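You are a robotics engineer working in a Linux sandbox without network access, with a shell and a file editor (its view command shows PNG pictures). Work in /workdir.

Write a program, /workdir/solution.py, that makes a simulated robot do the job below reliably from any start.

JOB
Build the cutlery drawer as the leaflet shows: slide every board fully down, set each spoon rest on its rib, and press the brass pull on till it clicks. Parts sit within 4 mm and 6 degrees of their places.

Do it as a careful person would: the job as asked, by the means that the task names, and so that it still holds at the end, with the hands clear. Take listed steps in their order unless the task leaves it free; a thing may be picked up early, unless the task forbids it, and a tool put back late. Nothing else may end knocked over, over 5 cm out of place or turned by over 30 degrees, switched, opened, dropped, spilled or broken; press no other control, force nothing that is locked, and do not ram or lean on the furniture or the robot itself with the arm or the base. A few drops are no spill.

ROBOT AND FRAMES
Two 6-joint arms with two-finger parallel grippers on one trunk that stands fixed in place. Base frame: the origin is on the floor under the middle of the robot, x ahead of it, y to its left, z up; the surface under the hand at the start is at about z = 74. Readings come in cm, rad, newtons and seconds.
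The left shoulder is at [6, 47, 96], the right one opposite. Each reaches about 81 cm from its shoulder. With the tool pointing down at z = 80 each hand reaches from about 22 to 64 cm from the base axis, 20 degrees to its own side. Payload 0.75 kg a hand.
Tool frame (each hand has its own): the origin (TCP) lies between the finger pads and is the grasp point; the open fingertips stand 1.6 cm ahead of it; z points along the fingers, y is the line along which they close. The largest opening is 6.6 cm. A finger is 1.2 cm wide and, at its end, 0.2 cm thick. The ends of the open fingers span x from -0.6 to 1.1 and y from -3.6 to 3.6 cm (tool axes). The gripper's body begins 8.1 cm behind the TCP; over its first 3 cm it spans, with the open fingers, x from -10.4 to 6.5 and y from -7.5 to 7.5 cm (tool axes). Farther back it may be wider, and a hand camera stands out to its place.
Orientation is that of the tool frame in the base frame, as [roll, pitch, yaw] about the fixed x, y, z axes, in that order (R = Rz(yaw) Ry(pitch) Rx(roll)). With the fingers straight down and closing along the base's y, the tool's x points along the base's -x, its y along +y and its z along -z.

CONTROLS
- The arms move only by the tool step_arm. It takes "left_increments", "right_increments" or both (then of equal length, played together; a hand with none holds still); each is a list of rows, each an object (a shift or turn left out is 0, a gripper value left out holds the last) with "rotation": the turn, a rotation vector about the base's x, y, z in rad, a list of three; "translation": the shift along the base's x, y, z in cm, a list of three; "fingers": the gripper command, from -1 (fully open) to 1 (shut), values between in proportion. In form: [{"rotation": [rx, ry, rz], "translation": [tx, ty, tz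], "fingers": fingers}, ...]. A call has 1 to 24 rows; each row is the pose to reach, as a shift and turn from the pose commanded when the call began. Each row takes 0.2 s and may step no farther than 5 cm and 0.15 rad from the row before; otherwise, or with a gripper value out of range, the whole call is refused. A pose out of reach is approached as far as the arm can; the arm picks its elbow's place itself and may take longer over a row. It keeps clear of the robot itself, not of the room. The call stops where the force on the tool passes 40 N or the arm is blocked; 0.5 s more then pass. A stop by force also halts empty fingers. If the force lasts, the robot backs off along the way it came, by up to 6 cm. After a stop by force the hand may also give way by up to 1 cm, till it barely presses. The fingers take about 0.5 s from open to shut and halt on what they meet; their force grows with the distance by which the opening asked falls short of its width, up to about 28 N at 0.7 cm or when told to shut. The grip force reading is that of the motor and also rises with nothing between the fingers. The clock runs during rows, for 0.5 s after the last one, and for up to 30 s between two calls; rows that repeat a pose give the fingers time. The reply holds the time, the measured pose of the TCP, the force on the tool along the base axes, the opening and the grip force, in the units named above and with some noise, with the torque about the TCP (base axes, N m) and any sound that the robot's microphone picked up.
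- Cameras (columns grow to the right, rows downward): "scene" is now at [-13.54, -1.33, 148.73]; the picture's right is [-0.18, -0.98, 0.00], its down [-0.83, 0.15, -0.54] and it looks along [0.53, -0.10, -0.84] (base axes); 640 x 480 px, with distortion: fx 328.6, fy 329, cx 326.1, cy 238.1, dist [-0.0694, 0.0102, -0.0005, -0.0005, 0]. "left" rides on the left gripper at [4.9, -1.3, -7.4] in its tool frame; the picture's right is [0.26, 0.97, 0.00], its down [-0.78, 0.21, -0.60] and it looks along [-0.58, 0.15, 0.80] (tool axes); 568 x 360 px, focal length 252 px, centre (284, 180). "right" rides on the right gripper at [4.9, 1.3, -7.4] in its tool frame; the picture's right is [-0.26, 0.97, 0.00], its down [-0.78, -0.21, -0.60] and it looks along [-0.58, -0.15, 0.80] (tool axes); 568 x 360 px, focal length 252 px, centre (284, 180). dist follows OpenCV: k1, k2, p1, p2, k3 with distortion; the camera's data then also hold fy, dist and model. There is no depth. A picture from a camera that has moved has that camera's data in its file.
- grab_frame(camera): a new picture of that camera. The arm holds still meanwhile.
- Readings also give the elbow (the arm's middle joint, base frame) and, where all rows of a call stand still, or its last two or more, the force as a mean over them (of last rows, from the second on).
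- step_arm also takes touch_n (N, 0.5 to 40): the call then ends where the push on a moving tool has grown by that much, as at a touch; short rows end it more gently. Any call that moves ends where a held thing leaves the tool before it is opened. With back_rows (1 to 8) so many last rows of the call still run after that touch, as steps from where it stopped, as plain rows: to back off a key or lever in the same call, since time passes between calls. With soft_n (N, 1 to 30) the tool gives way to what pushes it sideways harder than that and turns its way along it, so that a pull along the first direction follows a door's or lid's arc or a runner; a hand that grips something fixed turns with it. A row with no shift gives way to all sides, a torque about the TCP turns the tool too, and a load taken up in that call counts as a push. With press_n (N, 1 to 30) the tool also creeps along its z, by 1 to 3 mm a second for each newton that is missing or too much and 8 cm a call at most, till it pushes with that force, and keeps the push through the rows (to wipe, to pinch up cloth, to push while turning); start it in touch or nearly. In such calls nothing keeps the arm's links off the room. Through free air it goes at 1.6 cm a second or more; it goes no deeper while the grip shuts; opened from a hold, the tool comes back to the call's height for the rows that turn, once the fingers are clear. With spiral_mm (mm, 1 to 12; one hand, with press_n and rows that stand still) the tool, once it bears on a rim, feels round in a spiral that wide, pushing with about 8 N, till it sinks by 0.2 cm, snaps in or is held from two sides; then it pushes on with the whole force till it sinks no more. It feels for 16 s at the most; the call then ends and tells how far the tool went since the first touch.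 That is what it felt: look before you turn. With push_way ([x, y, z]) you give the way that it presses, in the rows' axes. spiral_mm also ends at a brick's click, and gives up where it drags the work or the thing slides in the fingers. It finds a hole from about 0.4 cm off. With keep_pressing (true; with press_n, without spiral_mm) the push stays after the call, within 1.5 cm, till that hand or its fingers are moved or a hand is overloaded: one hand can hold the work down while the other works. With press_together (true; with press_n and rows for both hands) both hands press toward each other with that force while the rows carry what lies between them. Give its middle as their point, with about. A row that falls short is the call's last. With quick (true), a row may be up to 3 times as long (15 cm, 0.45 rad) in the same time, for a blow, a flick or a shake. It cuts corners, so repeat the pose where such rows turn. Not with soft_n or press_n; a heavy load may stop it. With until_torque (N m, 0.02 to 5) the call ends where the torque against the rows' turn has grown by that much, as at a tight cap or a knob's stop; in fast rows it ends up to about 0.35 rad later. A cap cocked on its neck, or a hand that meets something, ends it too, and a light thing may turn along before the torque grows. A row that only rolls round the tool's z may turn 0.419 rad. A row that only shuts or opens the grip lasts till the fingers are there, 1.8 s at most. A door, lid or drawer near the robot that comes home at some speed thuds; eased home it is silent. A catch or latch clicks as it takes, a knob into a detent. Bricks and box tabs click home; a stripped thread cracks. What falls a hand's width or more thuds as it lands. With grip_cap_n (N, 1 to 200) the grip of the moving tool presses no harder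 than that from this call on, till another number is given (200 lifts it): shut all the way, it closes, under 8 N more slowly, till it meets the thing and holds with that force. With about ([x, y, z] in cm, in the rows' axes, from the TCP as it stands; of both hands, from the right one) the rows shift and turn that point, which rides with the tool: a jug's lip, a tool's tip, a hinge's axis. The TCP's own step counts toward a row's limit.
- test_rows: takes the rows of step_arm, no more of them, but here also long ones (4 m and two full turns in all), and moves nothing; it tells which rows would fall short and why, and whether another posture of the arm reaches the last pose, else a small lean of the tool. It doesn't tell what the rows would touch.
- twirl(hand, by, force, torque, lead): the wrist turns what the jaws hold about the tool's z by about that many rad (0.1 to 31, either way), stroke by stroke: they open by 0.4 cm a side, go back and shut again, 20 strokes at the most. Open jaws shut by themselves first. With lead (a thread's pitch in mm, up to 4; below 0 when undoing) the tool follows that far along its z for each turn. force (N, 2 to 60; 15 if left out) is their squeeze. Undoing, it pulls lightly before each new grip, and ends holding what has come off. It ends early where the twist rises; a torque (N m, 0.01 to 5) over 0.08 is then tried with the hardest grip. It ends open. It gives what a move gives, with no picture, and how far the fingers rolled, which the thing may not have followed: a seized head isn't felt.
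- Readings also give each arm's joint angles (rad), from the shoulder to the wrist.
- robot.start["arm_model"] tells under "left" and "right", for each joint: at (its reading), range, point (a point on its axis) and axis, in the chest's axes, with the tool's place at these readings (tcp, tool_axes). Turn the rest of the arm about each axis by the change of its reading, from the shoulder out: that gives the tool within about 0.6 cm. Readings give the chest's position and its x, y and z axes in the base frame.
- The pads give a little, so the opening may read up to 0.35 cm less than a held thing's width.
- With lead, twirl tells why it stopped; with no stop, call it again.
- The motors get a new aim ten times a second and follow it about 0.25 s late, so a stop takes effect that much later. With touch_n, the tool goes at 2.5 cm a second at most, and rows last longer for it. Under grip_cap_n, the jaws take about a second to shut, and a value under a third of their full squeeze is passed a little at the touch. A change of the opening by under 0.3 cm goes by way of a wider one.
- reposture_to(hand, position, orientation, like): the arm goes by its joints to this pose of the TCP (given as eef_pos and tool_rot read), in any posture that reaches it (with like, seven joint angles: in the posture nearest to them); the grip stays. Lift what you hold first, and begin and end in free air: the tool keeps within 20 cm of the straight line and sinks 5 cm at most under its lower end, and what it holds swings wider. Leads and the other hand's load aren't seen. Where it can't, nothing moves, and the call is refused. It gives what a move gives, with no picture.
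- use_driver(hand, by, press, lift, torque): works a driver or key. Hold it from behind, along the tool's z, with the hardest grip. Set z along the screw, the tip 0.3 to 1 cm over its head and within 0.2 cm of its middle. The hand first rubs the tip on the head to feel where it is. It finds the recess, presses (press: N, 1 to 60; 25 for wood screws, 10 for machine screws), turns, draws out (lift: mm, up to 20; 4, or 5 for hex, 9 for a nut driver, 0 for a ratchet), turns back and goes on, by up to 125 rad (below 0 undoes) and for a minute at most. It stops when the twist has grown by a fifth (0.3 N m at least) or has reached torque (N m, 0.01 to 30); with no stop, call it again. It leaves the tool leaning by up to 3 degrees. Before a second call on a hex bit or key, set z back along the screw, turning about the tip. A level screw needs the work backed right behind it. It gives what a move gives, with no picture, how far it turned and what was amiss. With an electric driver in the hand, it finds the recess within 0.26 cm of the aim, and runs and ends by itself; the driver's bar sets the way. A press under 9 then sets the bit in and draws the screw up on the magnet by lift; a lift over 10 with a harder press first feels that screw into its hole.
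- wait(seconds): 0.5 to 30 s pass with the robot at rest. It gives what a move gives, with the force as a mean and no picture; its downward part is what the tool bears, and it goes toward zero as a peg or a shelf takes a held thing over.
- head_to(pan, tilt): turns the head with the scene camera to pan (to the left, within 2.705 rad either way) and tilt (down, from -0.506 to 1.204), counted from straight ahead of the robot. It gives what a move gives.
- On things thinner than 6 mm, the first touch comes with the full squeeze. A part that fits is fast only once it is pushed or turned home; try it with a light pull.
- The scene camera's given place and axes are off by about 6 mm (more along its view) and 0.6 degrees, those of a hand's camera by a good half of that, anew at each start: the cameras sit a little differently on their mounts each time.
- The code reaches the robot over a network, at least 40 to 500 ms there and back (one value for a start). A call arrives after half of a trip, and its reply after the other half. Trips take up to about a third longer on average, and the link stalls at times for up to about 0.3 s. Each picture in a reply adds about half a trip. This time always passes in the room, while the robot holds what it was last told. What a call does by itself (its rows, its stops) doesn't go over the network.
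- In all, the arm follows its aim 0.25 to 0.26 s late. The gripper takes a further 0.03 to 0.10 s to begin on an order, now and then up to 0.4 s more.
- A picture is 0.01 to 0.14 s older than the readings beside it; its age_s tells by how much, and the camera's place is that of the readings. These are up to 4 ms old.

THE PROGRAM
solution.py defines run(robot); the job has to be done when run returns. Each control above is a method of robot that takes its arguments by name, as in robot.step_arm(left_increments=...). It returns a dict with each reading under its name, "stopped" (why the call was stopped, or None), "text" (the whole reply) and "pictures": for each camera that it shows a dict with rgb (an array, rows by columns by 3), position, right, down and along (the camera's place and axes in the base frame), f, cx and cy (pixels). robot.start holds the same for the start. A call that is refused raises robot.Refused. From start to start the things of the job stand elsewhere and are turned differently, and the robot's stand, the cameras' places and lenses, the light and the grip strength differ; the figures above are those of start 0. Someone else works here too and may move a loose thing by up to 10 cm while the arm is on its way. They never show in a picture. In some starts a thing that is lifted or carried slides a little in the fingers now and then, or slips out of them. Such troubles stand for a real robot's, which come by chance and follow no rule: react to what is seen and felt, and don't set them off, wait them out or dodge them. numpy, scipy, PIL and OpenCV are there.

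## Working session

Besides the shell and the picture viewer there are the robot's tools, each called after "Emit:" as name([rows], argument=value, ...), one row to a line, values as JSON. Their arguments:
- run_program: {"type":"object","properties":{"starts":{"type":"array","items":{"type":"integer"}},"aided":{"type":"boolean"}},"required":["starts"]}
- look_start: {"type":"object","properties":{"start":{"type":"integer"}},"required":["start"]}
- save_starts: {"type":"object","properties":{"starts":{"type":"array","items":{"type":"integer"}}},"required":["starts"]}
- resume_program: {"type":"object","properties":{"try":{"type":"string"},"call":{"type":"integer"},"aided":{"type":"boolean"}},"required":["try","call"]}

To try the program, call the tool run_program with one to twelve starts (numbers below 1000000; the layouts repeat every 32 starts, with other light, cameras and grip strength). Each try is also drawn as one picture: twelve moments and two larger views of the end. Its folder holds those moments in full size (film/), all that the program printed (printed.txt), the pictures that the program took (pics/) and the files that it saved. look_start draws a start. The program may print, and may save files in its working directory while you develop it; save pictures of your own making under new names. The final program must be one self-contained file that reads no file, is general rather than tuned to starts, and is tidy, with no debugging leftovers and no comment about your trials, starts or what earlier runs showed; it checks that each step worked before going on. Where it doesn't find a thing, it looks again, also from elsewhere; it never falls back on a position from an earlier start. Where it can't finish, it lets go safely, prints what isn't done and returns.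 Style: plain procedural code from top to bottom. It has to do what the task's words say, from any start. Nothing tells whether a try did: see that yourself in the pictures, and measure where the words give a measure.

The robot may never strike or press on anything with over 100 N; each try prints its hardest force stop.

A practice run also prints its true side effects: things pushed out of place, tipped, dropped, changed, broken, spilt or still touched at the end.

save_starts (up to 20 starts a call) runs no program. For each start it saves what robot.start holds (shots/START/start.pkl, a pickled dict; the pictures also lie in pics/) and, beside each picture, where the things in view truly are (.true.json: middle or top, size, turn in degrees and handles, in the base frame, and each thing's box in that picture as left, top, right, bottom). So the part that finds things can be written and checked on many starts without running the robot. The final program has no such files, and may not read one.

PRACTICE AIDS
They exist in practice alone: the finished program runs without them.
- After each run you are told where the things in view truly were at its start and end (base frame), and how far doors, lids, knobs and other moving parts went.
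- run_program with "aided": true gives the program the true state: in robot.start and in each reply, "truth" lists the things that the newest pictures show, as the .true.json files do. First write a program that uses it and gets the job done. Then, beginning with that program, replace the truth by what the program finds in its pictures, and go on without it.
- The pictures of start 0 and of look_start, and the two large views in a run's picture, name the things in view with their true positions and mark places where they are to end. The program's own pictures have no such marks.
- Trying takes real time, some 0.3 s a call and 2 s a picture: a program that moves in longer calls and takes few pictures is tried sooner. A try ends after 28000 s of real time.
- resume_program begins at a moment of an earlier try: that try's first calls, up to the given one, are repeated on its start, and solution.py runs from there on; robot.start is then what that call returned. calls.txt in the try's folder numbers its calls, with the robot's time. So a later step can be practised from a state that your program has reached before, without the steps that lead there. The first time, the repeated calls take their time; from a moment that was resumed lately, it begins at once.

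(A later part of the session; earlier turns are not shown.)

```bash
cd /workdir && cat src/g_plan.py
```

```text
# ------------------------------------------------------------------ what goes where, and by which grip

SEATS = {                      # in the shell's frame, in the order of the leaflet
    'end board': [flat(END_X[0], 0, QUARTER, FLOOR_Z), flat(END_X[1], 0, -QUARTER, FLOOR_Z)],
    'long divider': [flat(LONG_X, y, 0, FLOOR_Z) for y in LONG_Y],
    'cross divider': [flat(x, 0, QUARTER, FLOOR_Z) for x in CROSS_X],
    'spoon rest': [flat(RIB_X, y, QUARTER, FLOOR_Z) for y in RIB_Y],
    'front': [flat(18.22, 0, QUARTER, 0.12)],
    'pull': [flat(18.22, 0, QUARTER, 6.82)]}
BOARDS = ('end board', 'long divider', 'cross divider')
EITHER_WAY = ('cross divider', 'spoon rest')
ENTRY = {'end board': 6.1, 'long divider': 6.1, 'cross divider': 6.1, 'spoon rest': 4.8, 'front': 3.3, 'pull': 1.4}
GRIP_SPOTS = {                 # x of the spots, their y and heights, the width there, and the opening that comes to it
    'shell': ((-12.5, -7, -2, 1, 6.7, 12.4), 11.2, (6.0,), 1.22, 3.8),
    'end board': ((-2.7, -1.7, 1.7, 2.7), 0, (4.2, 5.0), 0.9, 2.5),
    'long divider': ((-6, -3, 0, 2, 7), 0, (3.4, 4.2), 0.6, 2.3),
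    'cross divider': ((-2.73, 2.73), 0, (3.6, 4.3), 0.6, 2.3),
    'spoon rest': ((0,), 0, (2.2, 2.6), 2.4, 4.4),
    'front': ((-3, 0, 3), 0, (7.2, 7.9), 1.5, 3.3),
    'pull': ((0,), -1, (2.2,), 4.0, 5.8)}
SQUARE = np.eye(4)             # the skew of fingers that come squarely to a grip
HANDING = 3.0                  # what it is worth not to have to hand a board over
HAND_BULK = np.array([(-8.6, 0, -12.6, 3), (5.6, 0, -8.8, 2.4), (0, -5.8, -9.8, 2.1), (0, 5.8, -9.8, 2.1)])
FRONT_BULK = np.array([(x, -0.2, 1, 1) for x in np.linspace(-12.6, 12.6, 18)])


def grips(kind, spots=None, leans=range(-36, 37, 9)):
    """Tool poses in the thing's frame, and what speaks against each."""
    spots, (_, y, heights, _, _) = spots or GRIP_SPOTS[kind][0], GRIP_SPOTS[kind]
    choices = list(itertools.product(spots, (y, -y) if kind == 'shell' else (y,), heights, (1, -1), leans))
    poses = [pose(rot_y(np.radians(lean)) @ np.diag([-side, side, -1]), (x, y, z + 1.6 * np.cos(np.radians(lean)) - 1.6))
             for x, y, z, side, lean in choices]
    droop = 0.25 if kind == 'front' else 0.08
    return np.array(poses), np.array([(lean / 27) ** 2 + droop * abs(x) + 2 * (z - heights[0]) for x, _, z, _, lean in choices])


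def jaws(kind, grip, skew=SQUARE):
    """The width that a grip takes, and the opening that comes to it."""
    if abs(grip[1, 1]) > 0.5:
        return GRIP_SPOTS[kind][3], min(GRIP_SPOTS[kind][4] + 2 * abs(skew[1, 3]), 6.6)
    return (1.94, 3.6) if kind == 'front' else (np.ptp(SHAPES[kind].outline @ grip[:3, 1]), 6.6)


def approach(tools):
    """From where the hand comes to one or many poses: from above, but in the plane of its pads."""
    way = UP - tools[..., :3, 1] * tools[..., 2:3, 1]
    return way / (np.linalg.norm(way, axis=-1, keepdims=True) + 1e-9)


def backed(tools, distance):
    tools = tools.copy()
    tools[..., :3, 3] += distance * approach(tools)
    return tools


def ease_at(hand, tools, lift):
    """How well the hand reaches these poses and those above them, clear of the leaflet and of the robot itself."""
    ease = np.minimum(joints_for(hand, tools)[1], joints_for(hand, shift(z=lift) @ tools)[1] + 0.3)
    ease = np.minimum(ease, tools[..., 0, 3] - 22)
    tall, bulk = [(shape, T) for shape, T in obstacles() if shape.high[2] > 15], moved(tools[ease > 0], HAND_BULK)
    from_base = (np.linalg.norm(bulk[..., :2] - shoulder(hand)[:2], axis=-1) - bulk[..., 3]).min(-1) - 8.3
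    ease[ease > 0] = np.minimum(ease[ease > 0], 2 * (np.minimum(room(bulk, tall, 0), from_base) - 0.7))
    return ease


def grip_quality(hand, tools, opening, things):
    """How well the hand can come down to each of these poses among the things; below 0 it can't, or has failed there twice."""
    quality, spheres = ease_at(hand, tools, 3.5), hand_spheres(hand, opening)
    failures = sum(np.linalg.norm((tools - T) * [4, 4, 4, 1], axis=(-2, -1)) < 2 for T in W.failed[hand])
    quality = np.minimum(quality, np.array([99, 0.1, -1])[np.minimum(failures, 2)])
    for distance in (0, 1.5, 3, 5):
        good = quality > 0
        quality[good] = np.minimum(quality[good], 10 * (room(moved(backed(tools[good], distance), spheres), things) - 0.15))
    return quality


def pick_quality(hand, part, shells=None):
    """How well each grip picks the part up: with the shell where it stands, or at each of these poses."""
    tools, opening = place(part) @ grips(part.kind)[0], GRIP_SPOTS[part.kind][4]
    if shells is None:
        return grip_quality(hand, tools, opening, obstacles(but=[part]))[None]
    quality = np.tile(grip_quality(hand, tools, opening, obstacles(but=[part] + in_shell())), (len(shells), 1))
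    near = np.flatnonzero(np.linalg.norm(shells[:, :3, 3] - place(part)[:3, 3], axis=1) < 32)
    spheres, back = hand_spheres(hand, opening), np.linalg.inv(shells[near])
    spheres = np.vstack([spheres[:1], spheres[(spheres[:, 3] > 0.9) & (spheres[:, 2] > -6)]])
    for k in np.flatnonzero(quality[0] > 0):
        placed = moved(back @ tools[k], spheres)
        gap = box_distance(placed[..., :3], np.array([-17.4, -12.4, 0]), np.array([18.5, 12.4, 7.5])) - placed[..., 3]
        quality[near, k] = np.minimum(quality[near, k], 3 * (gap.min(1) - 0.7))
    return quality


def passing_grips(hand, part):
    """The grips by which a hand can pick a board up for the other one: at its top or, where it lies flat, across it."""
    half, thick, high = part.shape.high
    spots = [x for x in (-12, -8.2, -2.7, 2.7, 8.2, 12) if abs(x) < half - 2]
    pinches = np.array([grip for grip in grips(part.kind, spots, range(-56, 57, 8))[0] if grip[0, 3] * grip[0, 2] < -2])
    spans = np.array([pose(rot_x(-up * QUARTER) @ np.diag([-side, side, -1]), (x, up * (1.6 - thick), high / 2))
                      for x in spots for up in (1, -1) for side in (1, -1)])
    found = []
    for poses, spare in ((pinches, 0), (spans, 0.4)):
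        tools = shift(z=spare) @ place(part) @ poses
        found += list(poses[grip_quality(hand, tools, jaws(part.kind, poses[0])[1], obstacles(but=[part])) > 0.5])
    return found


def ways_to_seat(job, shells=None, handing=False):
    """Each hand, part, seat and turn, with how good each grip is for it (below 0: no good) at each pose of the shell."""
    (kind, seats, parts), stands = job, place(W.shell)[None] if shells is None else shells
    poses, costs = grips(kind)
    built = [(thing.shape, place_in(thing, W.shell)) for thing in in_shell() if thing not in parts]
    space = np.full(len(stands), 4.0)
    if kind == 'front':
        space = 3 * (room(moved(stands @ SEATS[kind][0], FRONT_BULK), obstacles(but=parts + in_shell()), 0) - 1)
    for hand in HANDS if parts else ():
        picks = [pick_quality(hand, part, shells) for part in parts]
        handed = [handing and kind in BOARDS and len(passing_grips(OTHER[hand], part)) > 0 for part in parts]
        spheres = hand_spheres(hand, GRIP_SPOTS[kind][3] + 0.8)
        for seat, turn in itertools.product(seats, (0, np.pi) if kind in EITHER_WAY else (0,)):
            goal = SEATS[kind][seat] @ pose(rot_z(turn))
            fitting = room(moved(goal @ poses, spheres), built, 0) > 0.25
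            k = np.flatnonzero(fitting & ((np.max(picks, (0, 1)) > 0) | any(handed)))
            ease = np.minimum(ease_at(hand, stands[:, None] @ (goal @ poses[k]), ENTRY[kind] + 1), space[:, None])
            for part, pick_ease, can_be_handed in zip(parts, picks, handed) if len(k) else ():
                direct = pick_ease[:, k] > 0
                values = 2 + 2 * np.sqrt(ease.clip(0, 4)) - costs[k]
                values += np.where(direct, 0.7 * np.sqrt(pick_ease[:, k].clip(0, 2)), 1 - HANDING)
                values = np.where((ease > 0) & (direct | can_be_handed), values.clip(0.1), -1)
                yield SimpleNamespace(part=part, seat=seat, goal=goal, hand=hand, grips=poses[k], values=values, direct=direct)


def open_jobs():
    """For each step of the leaflet that isn't done: the kind of part, its free seats, and the parts that may go in next."""
    jobs = []
    for kind, seats in SEATS.items():
        parts = [thing for thing in W.things if thing.kind == kind]
        free = [seat for seat in range(len(seats)) if seat not in [part.seat for part in parts]]
        loose = [part for part in parts if part.seat is None]
        if free:
            jobs.append((kind, free, [part for part in loose if part.parent is W.shell] or loose))
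    return jobs


def best_way():
    """The best way to go on with the shell where it stands, or None."""
    ways = [way for way in ways_to_seat(open_jobs()[0], handing=True) if way.values.max() > 0]
    for way in ways:
        values = way.values[0] + W.random.normal(size=len(way.grips)) * 0.3 * min(W.setbacks, 3)
        k = np.argmax(np.where(way.values[0] > 0, values, -9))
        way.grip, way.value, way.handed, way.skew = way.grips[k], values[k], not way.direct[0, k], SQUARE
    return max(ways, key=lambda way: way.value, default=None)


def meeting(part, taker, taking):
    """A grip for the other hand, and a pose in the air at which it can hold a board out to the hand that takes it so."""
    giver, opening, options = OTHER[taker], GRIP_SPOTS[part.kind][4], []
    spots = W.random.uniform((26, -18, TABLE_Z + 11, -np.pi, -0.9), (46, 18, TABLE_Z + 26, np.pi, 0.9), (2000, 5))
    poses = np.array([pose(rot_z(yaw) @ rot_x(roll), (x, y, z)) for x, y, z, yaw, roll in spots])
    ease = grip_quality(taker, poses @ taking, opening, obstacles(but=[part]))
    poses, ease = poses[ease > 1], ease[ease > 1]
    for grip in passing_grips(giver, part):
        spheres = moved(grip[None], hand_spheres(giver, jaws(part.kind, grip)[1]))
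        gap, tools = apart(spheres, moved(taking, hand_spheres(taker, opening)))[0], poses @ grip
        least = np.where(tools[:, 2, 2] < -0.4, np.minimum(ease_at(giver, tools, 3.5), ease), -1)
        values = np.minimum(least, 5) + 2 * min(gap, 2) - 0.25 * abs(grip[0, 3]) - grip[2, 3] + 2 * poses[:, 2, 2]
        options += [(values[k], grip, poses[k]) for k in np.argsort(-values)[:4] if least[k] > 1 and gap > 0]
    for _, grip, T in sorted(options, key=lambda option: -option[0])[:40]:
        going, coming = [arm_spheres(hand, [joints_for(hand, backed(tool, distance))[0] for distance in (0, 2.5, 5, 8)])
                         for hand, tool in ((giver, T @ grip), (taker, T @ taking))]
        if min(apart(coming, going[0]).min(), apart(going[:3], coming[0]).min()) > 0:
            return SimpleNamespace(part=part, hand=giver, grip=grip, skew=SQUARE, target=T)
    return None


# ------------------------------------------------------------------ setting a part aside

def loose_grips(part):
    """Sets of grips to move a part by. A small one may be taken by its sides or by its ends, from all round."""
    if part.kind not in ('spoon rest', 'pull'):
        return [grips(part.kind)[0]]
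    pinch = (0, 0, 1.3) if part.kind == 'spoon rest' else (0, -1, 1.2)
    choices = list(itertools.product((0, np.pi), np.radians(range(0, 360, 9)), (0.3, 0.7)))
    return [np.array([pose(rot_z(closing + side) @ rot_y(lean), pinch) @ shift(z=depth - 1.6) for side, lean, depth in choices])
            for closing in (0, QUARTER)]


def on_table(points):
    return (points[:, 0] > W.table_edge + 4) & (points[:, 1] > -62)


def place_aside(part, choices, righting=True):
    """The best of the choices (hand, grip, skew, quality), with a free place to set the part down, more upright if it isn't."""
    if not choices:
        return None
    others, stances = obstacles(but=[part]), np.array(resting(part.kind, part.fallen))
    uprightness, least_upright = stances[:, 2, 2].round(), min(round(place(part)[2, 2]) + 1, 1) if righting else -1
    stances = stances[(np.abs(stances[:, 2, 2] - uprightness) < 0.01) & (uprightness >= least_upright)]
    spots = W.random.uniform((W.table_edge + 4, -57, TABLE_Z), (58, 45, TABLE_Z), (3000, 3))
    targets = np.array([shift(*spot) @ stances[W.random.integers(len(stances))] for spot in spots])
    clear = room(moved(targets, np.pad(part.shape.outline[::3], ((0, 0), (0, 1)))), others, 0)
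    targets, clear, options = targets[clear > 2], clear[clear > 2], []
    handy = np.max([ease_at('right', targets @ grip, 3.5) for grip in grips(part.kind)[0][[4, 13]]], 0)
    liking = np.minimum(clear, 6) + np.clip(handy, -4, 4) + np.minimum(np.abs(targets[:, 1, 3]), 45) / 6 + 10 * targets[:, 2, 2]
    for k in W.random.permutation(len(choices))[:80]:
        hand, grip, skew, quality = choices[k]
        opening, ease = jaws(part.kind, grip)[1], ease_at(hand, targets @ grip, 3.5)
        chosen = np.argsort(-liking + 99 * (ease < 0.5))[:100]
        least = np.minimum(grip_quality(hand, targets[chosen] @ grip, opening, others), quality)
        values = liking[chosen] + 5 * np.sqrt(np.clip(least, 0, 4)) - 3 * (place(part) @ grip)[2, 2] - opening
        options += [SimpleNamespace(part=part, hand=hand, grip=grip, skew=skew, target=targets[chosen[n]],
                                    value=values[n] + 20 * np.trace(skew)) for n in np.flatnonzero(least > 0)]
    return max(options, key=lambda option: option.value, default=None)


def skewed_grips(part, turns):
    """Hand, grip, skew and quality of the grips that come to a part tilted and rolled by these turns (degrees)."""
    others, choices = obstacles(but=[part]), []
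    for (tilt, roll), hand, poses in itertools.product(turns, HANDS, loose_grips(part)):
        skew = shift(z=0.8) @ nudge(spread(0, (tilt, 0, roll))) @ shift(z=-0.8)
        width, opening = jaws(part.kind, poses[0], skew)
        quality = grip_quality(hand, place(part) @ poses @ skew, opening, others)
        choices += [(hand, poses[k], skew, quality[k]) for k in np.flatnonzero(quality > 0) if width < 4 or not roll]
    return choices


def shovel_grips(part, depth):
    """The same for grips in which one finger goes this deep under the top edge of a lying front, if need be along the table."""
    others, choices = obstacles(but=[part]), []
    for hand, x, side, tilt in itertools.product(HANDS, GRIP_SPOTS['front'][0], (1, -1), np.radians((16, 24, 32, 38))):
        grip, under = pose(np.diag([-side, side, -1]), (x, 0, 9.98 - depth)), -side * np.sign(place(part)[2, 1])
        skew = pose(rot_x(-under * tilt), (0, 0.76 * under, 1.62 - depth)) @ shift(0, -3.4 * under, depth - 1.62)
        quality = grip_quality(hand, (shift(z=0.55) @ place(part) @ grip @ skew)[None], 6.6, others)[0]
        choices += [(hand, grip, skew, quality)] * int(quality > 0)
    return choices


def way_to_roll(part):
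    """How to raise a front that lies on its face: held by one of its channels, it is rolled onto its lower edge."""
    start, others, options = place(part), obstacles(but=[part]), []
    moves = W.random.normal(size=(300, 3)) * W.random.uniform(0, 1, (300, 1)) * [8, 8, 1.2]
    targets = [flat(start[0, 3] + x, start[1, 3] + y, yaw_of(start) + turn) for x, y, turn in moves]
    paths = np.array([[between(start, T, share) for share in np.linspace(0, 1, 7)] for T in targets])
    gaps = room(moved(paths, np.pad(part.shape.outline[::2], ((0, 0), (0, 1)))), others, 0)
    good = (gaps.min(1) > min(gaps[0, 0] - 0.2, 0.5)) & (gaps[:, -1] > 1) & on_table(paths[:, -1, :3, 3])
    paths, costs = paths[good], np.linalg.norm(moves * [0.1, 0.1, 1.5], axis=1)[good]
    for hand, x, lean, side in itertools.product(HANDS, (-11.2, 11.2), np.radians((20, 28, 38)), (QUARTER, -QUARTER)):
        grip = pose(rot_x(QUARTER + lean) @ rot_z(side), (x, 0.55 + 0.4 * np.sin(lean), 3.8)) @ shift(z=-1.62)
        quality = grip_quality(hand, paths @ grip, 3.6, others).min(1)
        quality[np.abs(np.diff(joints_for(hand, paths @ grip)[0], axis=1)).max((1, 2)) > 0.9] = -1
        options += [SimpleNamespace(part=part, hand=hand, grip=grip, skew=SQUARE, target=paths[k, -1],
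                                    value=np.sqrt(min(quality[k], 3)) - costs[k] - lean) for k in np.flatnonzero(quality > 0)]
    return max(options, key=lambda option: option.value, default=None)


def way_aside(part):
    """How to set a part aside. Where the fingers can't come to it squarely, they come askew and turn it as they shut."""
    lying = place(part)[2, 1] * (part.kind == 'front')
    tries = [(skewed_grips, [(0, 0)]), (skewed_grips, itertools.product((-24, -14, 0, 14, 24), (-20, 0, 20)))]
    tries += [(shovel_grips, depth) for depth in (2.2, 1.1) if abs(lying) > 0.7]
    way = next(filter(None, (place_aside(part, choose(part, how)) for choose, how in tries)), None)
    return way_to_roll(part) if way is None and lying > 0.7 else way


# ------------------------------------------------------------------ where the shell should stand

CELL_TURN = np.radians(5)
FOOT_RADIUS = 19               # how far from its middle the shell rubs on the table
STAYING = 3.0                  # what it is worth not to have to slide the shell


def shell_routes(things):
    """The poses to which the shell can be slid, how long the way is, and for each the pose before it on the way."""
    origin, free = np.array([0.0, -60.0]), np.ones((200, 240), np.uint8)
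    free[:37] = 0
    others = np.vstack([carry(T, shape.outline) for shape, T in things])
    others = others[others[:, 2] < TABLE_Z + 9]
    free[tuple(np.clip(np.round((others[:, :2] - origin) * 2).astype(int), 0, (199, 239)).T)] = 0
    distance = cv2.distanceTransform(free, cv2.DIST_L2, 5) / 2
    start = place(W.shell)
    rim = np.vstack([carry(place_in(thing, W.shell), thing.shape.outline) for thing in in_shell()])[:, :2]
    corners = cv2.boxPoints(cv2.minAreaRect(rim.astype(np.float32)))
    rim = np.vstack([np.linspace(corners[k - 1], corners[k], 24, endpoint=False) for k in range(4)])
    xs = start[0, 3] + np.arange(np.floor(28 - start[0, 3]), np.ceil(66 - start[0, 3]))
    ys = start[1, 3] + np.arange(np.floor(-28 - start[1, 3]), np.ceil(22 - start[1, 3]))
    X, Y, A = np.meshgrid(xs, ys, yaw_of(start) + CELL_TURN * np.arange(72), indexing='ij')
    gap = np.full(X.shape, 9.0)
    for u, v in rim:
        i = np.round((X + u * np.cos(A[0, 0]) - v * np.sin(A[0, 0]) - origin[0]) * 2).astype(int)
        j = np.round((Y + u * np.sin(A[0, 0]) + v * np.cos(A[0, 0]) - origin[1]) * 2).astype(int)
        gap = np.minimum(gap, distance[i.clip(0, 199), j.clip(0, 239)])
    first = np.abs(xs - start[0, 3]).argmin(), np.abs(ys - start[1, 3]).argmin(), 0
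    near = (np.hypot(X - X[first], Y - Y[first]) < 2.5) & (np.abs(wrap(A - A[first])) < 0.1)
    usable = near | ((gap > 0.7) & (X > min(W.table_edge + 7, X[first])))
    number = np.where(usable, np.cumsum(usable).reshape(usable.shape) - 1, -1)
    padded = np.pad(np.pad(number, ((1, 1), (1, 1), (0, 0)), constant_values=-1), ((0, 0), (0, 0), (1, 1)), 'wrap')
    sources, targets, lengths = [], [], []
    for i, j, k in itertools.product(range(3), repeat=3):
        beside = padded[i:i + len(xs), j:j + len(ys), k:k + 72][usable]
        length = np.linalg.norm([i - 1, j - 1, 1.5 * (k - 1)]) * (1 + 3 / (gap[usable] + 0.2) ** 2)
        sources.append(np.flatnonzero(beside >= 0))
        targets.append(beside[beside >= 0])
        lengths.append(length[beside >= 0])
    graph = sparse.csr_matrix((np.concatenate(lengths), (np.concatenate(sources), np.concatenate(targets))))
    length, before = dijkstra(graph, indices=number[first], return_predecessors=True)
    poses = np.array([flat(*cell) for cell in zip(X[usable], Y[usable], A[usable])])
    return poses, np.where((gap[usable] > 1) | (length == 0), length, np.inf), before


def better_shell_path(ignoring=()):
    """The way to the pose in which the most of the next parts can go in (None if none can), and how good that is."""
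    poses, length, before = shell_routes(obstacles(but=in_shell() + list(ignoring))[:-2])
    cells = np.r_[length.argmin(), W.random.permutation(np.flatnonzero(np.isfinite(length)))[:2500]]
    score, going = np.r_[STAYING, -0.03 * length[cells[1:]]], np.arange(len(cells))
    for number, job in enumerate(open_jobs()):
        (kind, seats, parts), shells = job, poses[cells[going]]
        values = -np.ones((len(seats) + len(parts), len(going)))
        for way in ways_to_seat(job, shells, handing=number == 0):
            value = np.where((shells @ way.goal)[:, 0, 3] > W.table_edge, way.values.max(1), -1)
            rows = [seats.index(way.seat), len(seats) + parts.index(way.part)]
            values[rows] = np.maximum(values[rows], value)
        score[going] += np.maximum(values, 0).sum(0) / (2 + 0.6 * number)
        if number == 0:
            score += np.where(values.max(0) < 0, -np.inf, values.max(0).clip(0, 6.3))
        going = going[(values[:len(seats)].min(0) > 0) & np.isfinite(score[going])]
        if not len(going):
            break
    path = [cells[score.argmax()]]
    while before[path[-1]] >= 0:
        path.append(before[path[-1]])
    return poses[path[::-1]] if np.isfinite(score.max()) else None, score.max()


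def hold_on_shell(path):
    """The hand and grip that take the shell farthest along the path with the least twist, and how far that is."""
    (poses, costs), options = grips('shell'), []
    built = [(thing.shape, place_in(thing, W.shell)) for thing in in_shell()[1:]]
    ahead = np.array([offset(T, path[min(k + 3, len(path) - 1)]) for k, T in enumerate(path)])[:, None]
    lever = poses[:, 0, 3] * ahead[..., 1] - poses[:, 1, 3] * ahead[..., 0]
    torque = (FOOT_RADIUS ** 2 * ahead[..., 5] - lever) / (np.linalg.norm(ahead * [1, 1, 0, 0, 0, FOOT_RADIUS], axis=-1) + 1e-6)
    tools, twisted = path[:, None] @ poses, path[:, None] @ poses
    twisted[..., :3, :3] = np.array([[rot_z(x) for x in row] for row in 0.5 * np.tanh(torque / 12)]) @ tools[..., :3, :3]
    for hand in HANDS:
        spheres = hand_spheres(hand, GRIP_SPOTS['shell'][4])
        good = (joints_for(hand, twisted)[1] > 1.2) & (room(moved(poses, spheres), built, 0) > 0.3)
        good &= np.abs(np.diff(joints_for(hand, np.r_[tools[:1], twisted])[0], axis=0)).max(-1) < 1
        good[0] &= ease_at(hand, tools[0], 3.5) > 0.3
        for k in range(0, len(path), 3):
            good[k, good[k]] = room(moved(twisted[k, good[k]], spheres), obstacles(but=in_shell())) > 0.5
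        good = good.cumprod(0)
        score = (good * np.clip(1.7 - np.abs(torque) / 15, 0.1, 1)).sum(0) - costs
        options += [(score[k], hand, poses[k], good[:, k].sum() - 1) for k in np.flatnonzero(good.sum(0) > 1)]
    return max(options, key=lambda option: option[0])[1:] if options else None


# ------------------------------------------------------------------ where to look from

def viewpoints(hand, spots, distances, most=120):
    """Postures, clear of everything, from which the hand's camera faces one of the spots."""
    count, lens = 15 * most, W.lens[hand]
    heading, drop = W.random.uniform(-np.pi, np.pi, count), W.random.uniform(0.35, 1.45, count)
    sight = np.c_[np.cos(heading) * np.cos(drop), np.sin(heading) * np.cos(drop), -np.sin(drop)]
    eyes = spots[W.random.integers(len(spots), size=count)] - sight * W.random.uniform(*distances, (count, 1))
    raise_aim = rot_x(np.arctan(-0.5 * lens.K[1, 2] / lens.K[1, 1]))
    cameras = np.array([pose(rot_z(a) @ rot_y(QUARTER + b) @ rot_z(roll) @ raise_aim, eye)
                        for a, b, roll, eye in zip(heading, drop, W.random.uniform(-np.pi, np.pi, count), eyes)])
    return usable(hand, cameras @ inv(place_in(W.camera[hand], W.arm[hand])), most)


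def usable(hand, tools, most):
    joints, ease = joints_for(hand, tools)
    joints = joints[(ease > 1) & (np.abs(joints[:, 3]) < 1.7)][:most]
    return joints[arm_room(hand, joints) > 3] if len(joints) else joints


def edges_in_view(hand, q, wanted):
    now, W.q[hand] = W.q[hand], q - W.arm[hand].T
    view = SimpleNamespace(name=hand, K=W.lens[hand].K, size=W.lens[hand].size, T=place(W.camera[hand]))
    scene = bodies()
    W.q[hand] = now
    return view, scene, edge_samples(view, scene, wanted, 9.0)


def expected_doubt(hand, q, part, prior):
    """How unsure the part's ends would still be, relative to the shell, after a picture from this posture."""
    view, scene, S = edges_in_view(hand, q, [part] + in_shell())
    G = sample_twists(view, S) @ adjoint(place(part))
    J = np.c_[G * (S.body == [body[0] for body in scene].index(part))[:, None], G]
    information = J.T @ (J * sample_weights(view, S, np.where(np.abs(S.sign) > 0.25, 1.5, 0.15))[:, None])
    information[:6, :6] += np.linalg.inv(prior)
    information[6:, 6:] += np.diag(spread(0.5, 1) ** -2)
    half = part.shape.high[0]
    return np.sqrt(np.diag(np.linalg.inv(information))[:6] @ np.array([1.3, 1.3, 1, 2, half, 1.3 * half]) ** 2)


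def watch(hand, part, anew=False):
    """Takes the hand to where its camera best shows how the part lies in the shell."""
    if W.opening[hand] < 6:
        set_fingers(hand, 6.6)
    now, J = true_joints(hand), twist_in(part, W.shell)
    prior = 2 * J @ W.cov @ J.T + np.diag(spread(0.1, (0.3, 1.5, 0.3)) ** 2)
    ends = carry(place(part), [(x * part.shape.high[0], 0, 1) for x in (-0.8, -0.3, 0.3, 0.8)])
    joints, options = viewpoints(hand, ends, (14, 32), 160)[:45], []
    if not anew and arm_room(hand, [now])[0] > 3:
        options.append((0.9 * expected_doubt(hand, now, part, prior), now))
    for _ in range(2):
        for q in joints:
            if not anew or np.linalg.norm(offset(tool_at(hand, now), tool_at(hand, q))[:3]) > 8:
                options.append((expected_doubt(hand, q, part, prior) * (1 + 0.05 * np.abs(q - now).max()), q))
        options.sort(key=lambda option: option[0])
        nearby = [tool_at(hand, q) @ nudge(W.random.normal(size=6) * spread(2.5, 9)) for _, q in options[:4] * 12]
        joints = usable(hand, np.array(nearby), 48)[:20] if nearby else []
    return any(route(hand, q) is not None and travel(hand, q) for _, q in options[:6])
```

```bash
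cd /workdir && cat src/h_skills.py
```

```text
# ------------------------------------------------------------------ taking hold

def lift(hand, height, opening=None):
    """Raises the hand straight up as far as the arm allows, and from the shoulder beyond that."""
    top = place(W.arm[hand])[2, 3] + height
    for _ in range(3):
        T = place(W.arm[hand])
        rise = top - T[2, 3]
        if rise < 1.2:
            break
        straight = max([z for z in np.linspace(0, rise, 8) if joints_for(hand, shift(z=z) @ T)[1] > -0.3], default=0)
        path = line(hand, W.arm[hand], shift(z=straight) @ T, 1.0)
        drive(hand, path + [raised(path[-1], z / 50) for z in np.arange(1, rise - straight + 0.5)], opening)


def let_go(hand, opening):
    set_fingers(hand, opening)
    W.held[hand] = None
    fade(W.hand[hand], np.eye(4), 0.5, SLACK)


def back_out(hand, distance):
    """Takes the open fingers off a thing."""
    T = place(W.arm[hand])
    if abs(T[2, 1]) > 0.2:
        glide(hand, W.arm[hand], backed(T, distance))
    else:
        lift(hand, distance)


def grasp(hand, thing, grip, skew=SQUARE):
    """Brings the fingers round the thing, by sight, and shuts them. Tells whether they hold it."""
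    (W.width[hand], opening), expected = jaws(thing.kind, grip, skew), place(thing)
    T = expected @ grip @ skew
    over = ((carry(expected, thing.shape.outline) - T[:3, 3]) @ approach(T)).max() + 2.4
    if not travel(hand, above(hand, shift(z=-over) @ backed(T, over), over + 3), opening):
        W.failed[hand].append(T)
        return False
    if abs(W.opening[hand] - opening) > 0.3:
        set_fingers(hand, opening)
    for distance in (over, 0):
        look(hand)
        seen = any(map(is_seen, in_shell())) or not distance if thing is W.shell else is_seen(thing)
        if not seen or np.linalg.norm(offset(expected, place(thing)) * [1, 1, 1, 8, 8, 8]) > 3:
            thing.sure = seen
            lift(hand, 3)
            return False
        T = backed(place(thing) @ grip @ skew, distance)
        glide(hand, W.hand[hand], T)
        settle(hand, W.hand[hand], T, spread((0.25, 0.15, 0.25), (1.5, 2, 1.2)), 2)
    set_fingers(hand, 0)
    if holds(hand) or skew[1, 1] < 0.99 and W.opening[hand] > W.width[hand]:
        return True
    W.failed[hand].append(T)
    let_go(hand, opening)
    back_out(hand, over + 2)
    thing.sure = False
    return False


def holds(hand):
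    return abs(W.opening[hand] + 0.12 - W.width[hand]) < 0.3


def take_up(way):
    """Lifts the part that the fingers have shut on. Tells whether it has come along."""
    hand, part = way.hand, way.part
    rise = 8.5 - carry(part.T, part.shape.outline)[:, 2].min() if part.parent is W.shell else 5
    part.guess, W.held[hand] = place(part), part
    attach(part, W.hand[hand])
    part.T = way.skew @ part.T
    lift(hand, rise)
    loosen(part, spread((0.12, 0.4, 0.12), (4, 2, 3)), way.grip)
    closing = np.abs(way.grip[:3, 1]) > 0.5
    constrain(part, W.hand[hand], inv(way.grip), spread(np.where(closing, 0.1, 3), np.where(closing, 30, 0.8)))
    look(hand)
    return holds(hand)


def pick(way):
    return grasp(way.hand, way.part, way.grip, way.skew) and take_up(way)


def hand_over(way):
    """The other hand picks the board up and holds it out. Tells whether the hand that is to put it in has it."""
    part, giving = way.part, None
    for k in np.argsort(-way.values[0])[:min(24, (way.values > 0).sum())]:
        if not giving:
            way.grip, giving = way.grips[k], meeting(part, way.hand, way.grips[k])
    if not giving or not pick(giving):
        return False
    giver = giving.hand
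    if not travel(giver, joints_for(giver, giving.target @ inv(part.T))[0]):
        return False
    allow_motion(part, 1.2)
    look(giver)
    if not any(holds(giver) and grasp(way.hand, part, way.grip) for _ in range(3)):
        return False
    attach(part, W.hand[way.hand])
    let_go(giver, jaws(part.kind, giving.grip)[1])
    W.held[way.hand] = part
    back_out(giver, 5)
    park(giver)
    return take_up(way)


def roll_up(way):
    """Takes a lying front by a channel and rolls it upright without lifting it, which that grip would not bear for long."""
    hand, part = way.hand, way.part
    if not grasp(hand, part, way.grip):
        return False
    part.guess, W.held[hand] = place(part), part
    attach(part, W.hand[hand])
    glide(hand, part, shift(z=0.2) @ way.target, 1.8, free=False)
    loosen(part, spread(0.2, (6, 1.5, 2)), way.grip)
    return holds(hand)


def stand(way, opening, heights=(1.2, -0.1)):
    """Stands the held part on the table by way of these heights, and opens the fingers so far."""
    hand, part = way.hand, way.part
    if heights[0] > 1 and not travel(hand, above(hand, way.target @ inv(part.T), 5)) or not holds(hand):
        return False
    for height in heights:
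        allow_motion(part, 0.7)
        look(hand)
        glide(hand, part, shift(z=height) @ way.target, 0.4, free=height > 0)
    attach(part, None)
    let_go(hand, opening)
    put(part, None, shift(*(place(part) - way.target)[:2, 3]) @ way.target, spread((0.4, 0.4, 0.05), (0.5, 0.5, 4)), upright=True)
    return True


def set_down(way, heights=(1.2, -0.1)):
    if not stand(way, jaws(way.part.kind, way.grip)[1], heights):
        return False
    glide(way.hand, W.hand[way.hand], place(W.hand[way.hand]) @ shift(z=-1.5), 0.5)
    lift(way.hand, 5)
    look(way.hand)
    way.part.sure, way.part.fallen = is_seen(way.part), way.target[2, 2] < 0.5 or not is_seen(way.part)
    return True


def regrip(way):
    """Takes a part anew that has shifted in the fingers; meanwhile it stands on the table between them."""
    hand, part = way.hand, way.part
    aside = place_aside(part, [(hand, inv(part.T), SQUARE, 4)])
    if aside and stand(aside, W.width[hand] + 0.6):
        glide(hand, W.hand[hand], place(part) @ way.grip, 0.4)
        set_fingers(hand, 0)
        take_up(way)
    return holds(hand)


def press(hand, point, depth, force, sways=()):
    """Pushes straight down on a point, with these sways of the joints till something clicks, and eases off again.

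    Each joint is commanded on by as much as it gives."""
    q, T, clicks = true_joints(hand), place(W.hand[hand]), W.clicks
    give = -force * joint_twists(hand, q, point)[2] / STIFFNESS
    pressed = joints_to(hand, W.hand[hand], shift(z=-depth) @ T) + give
    drive(hand, np.linspace(q, pressed, 9)[1:], free=False)
    for sway in sways:
        if W.clicks == clicks:
            drive(hand, pressed + sway, free=False)
    eased = true_joints(hand)
    drive(hand, np.linspace(eased + give, eased, 5)[1:], free=False)


def poke(thing, spot, depth, force):
    """Presses down on a spot of a thing with the shut fingertips."""
    choices = list(itertools.product(range(4), range(-36, 37, 12)))
    turns = np.array([pose(rot_z(yaw_of(place(thing)) + k * QUARTER) @ rot_y(np.radians(180 + lean))) @ shift(-0.19, 0, -1.62)
                      for k, lean in choices])
    costs = np.array([(lean / 27) ** 2 + 0.5 * (k % 2 == 0) for k, lean in choices])
    tools = shift(*carry(place(thing), spot)) @ turns
    quality = np.array([grip_quality(hand, shift(z=0.5) @ tools, 0, obstacles(but=[thing])) for hand in HANDS])
    side, k = np.unravel_index(np.where(quality > 0, np.sqrt(np.clip(quality, 0, 4)) - costs, -9).argmax(), quality.shape)
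    hand = HANDS[side]
    if quality[side, k] <= 0 or not travel(hand, above(hand, tools[k], 5)):
        return
    look(hand)
    set_fingers(hand, 0.15)
    for height in (1.5, 0.4):
        T = shift(*carry(place(thing), spot) + height * UP) @ turns[k]
        glide(hand, W.hand[hand], T, 0.6)
        settle(hand, W.hand[hand], T, spread((0.2, 0.2, 0.3), 3), 2)
        look(hand)
    press(hand, carry(place(thing), spot), depth + 0.4, force)
    glide(hand, W.hand[hand], shift(z=1.5) @ T, 0.25)
    lift(hand, 5)
    set_fingers(hand, 6.6)


# ------------------------------------------------------------------ sliding the shell

def drag(hand, path):
    """Leads the gripped shell along the path by sight. Returns the step of the path that it has come to."""
    shell, at, stalled, lead = W.shell, 0, 0, np.zeros(2)
    grip = place_in(W.hand[hand], shell)
    while stalled < 7:
        before, tool = place(shell), place(W.hand[hand])
        T = path[min(at + 2, len(path) - 1)] @ grip
        T[:3, :3] = rot_z(np.clip(wrap(yaw_of(tool @ inv(grip)) - yaw_of(before)), -0.5, 0.5)) @ T[:3, :3]
        T[:2, 3] += lead + np.clip(tool - before @ grip, -1, 1)[:2, 3]
        if joints_for(hand, T)[1] < -0.2 or not glide(hand, W.hand[hand], T, 0.8, free=False):
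            break
        lead = np.clip(0.7 * (T - place(W.hand[hand]))[:2, 3], -2.5, 2.5)
        carried = place(W.hand[hand]) @ inv(tool) @ before
        shell.T = flat(*carried[:2, 3], yaw_of(carried), before[2, 3])
        loosen(shell, spread((0.6, 0.6, 0.02), (0.1, 0.1, 3.5)), upright=True)
        loosen(W.hand[hand], 2 * SLACK)
        look('scene', in_shell())
        look(hand, in_shell())
        misses = [np.linalg.norm(offset(place(shell), T) * [1, 1, 0, 0, 0, 14]) for T in path[at:at + 4]]
        at, stalled = at + np.argmin(misses), 0 if np.argmin(misses) else stalled + 1
        if at == len(path) - 1 or W.opening[hand] < 0.6:
            break
    glide(hand, W.hand[hand], pose((place(shell) @ grip)[:3, :3], place(W.hand[hand])[:3, 3]), free=False)
    return at


def slide_shell(path):
    """Slides the shell along the path, with a new grip where need be. Tells whether it has come to the end."""
    for _ in range(5):
        hold = hold_on_shell(path)
        if hold is None:
            return False
        hand, grip, last = hold
        park(OTHER[hand])
        if not grasp(hand, W.shell, grip):
            return False
        path = path[drag(hand, path[:last + 1]):]
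        let_go(hand, GRIP_SPOTS['shell'][4])
        lift(hand, 5)
        allow_motion(W.shell, 0.5)
        look(hand, in_shell())
        path[0] = place(W.shell)
        if len(path) < 3:
            return True
    return False
```

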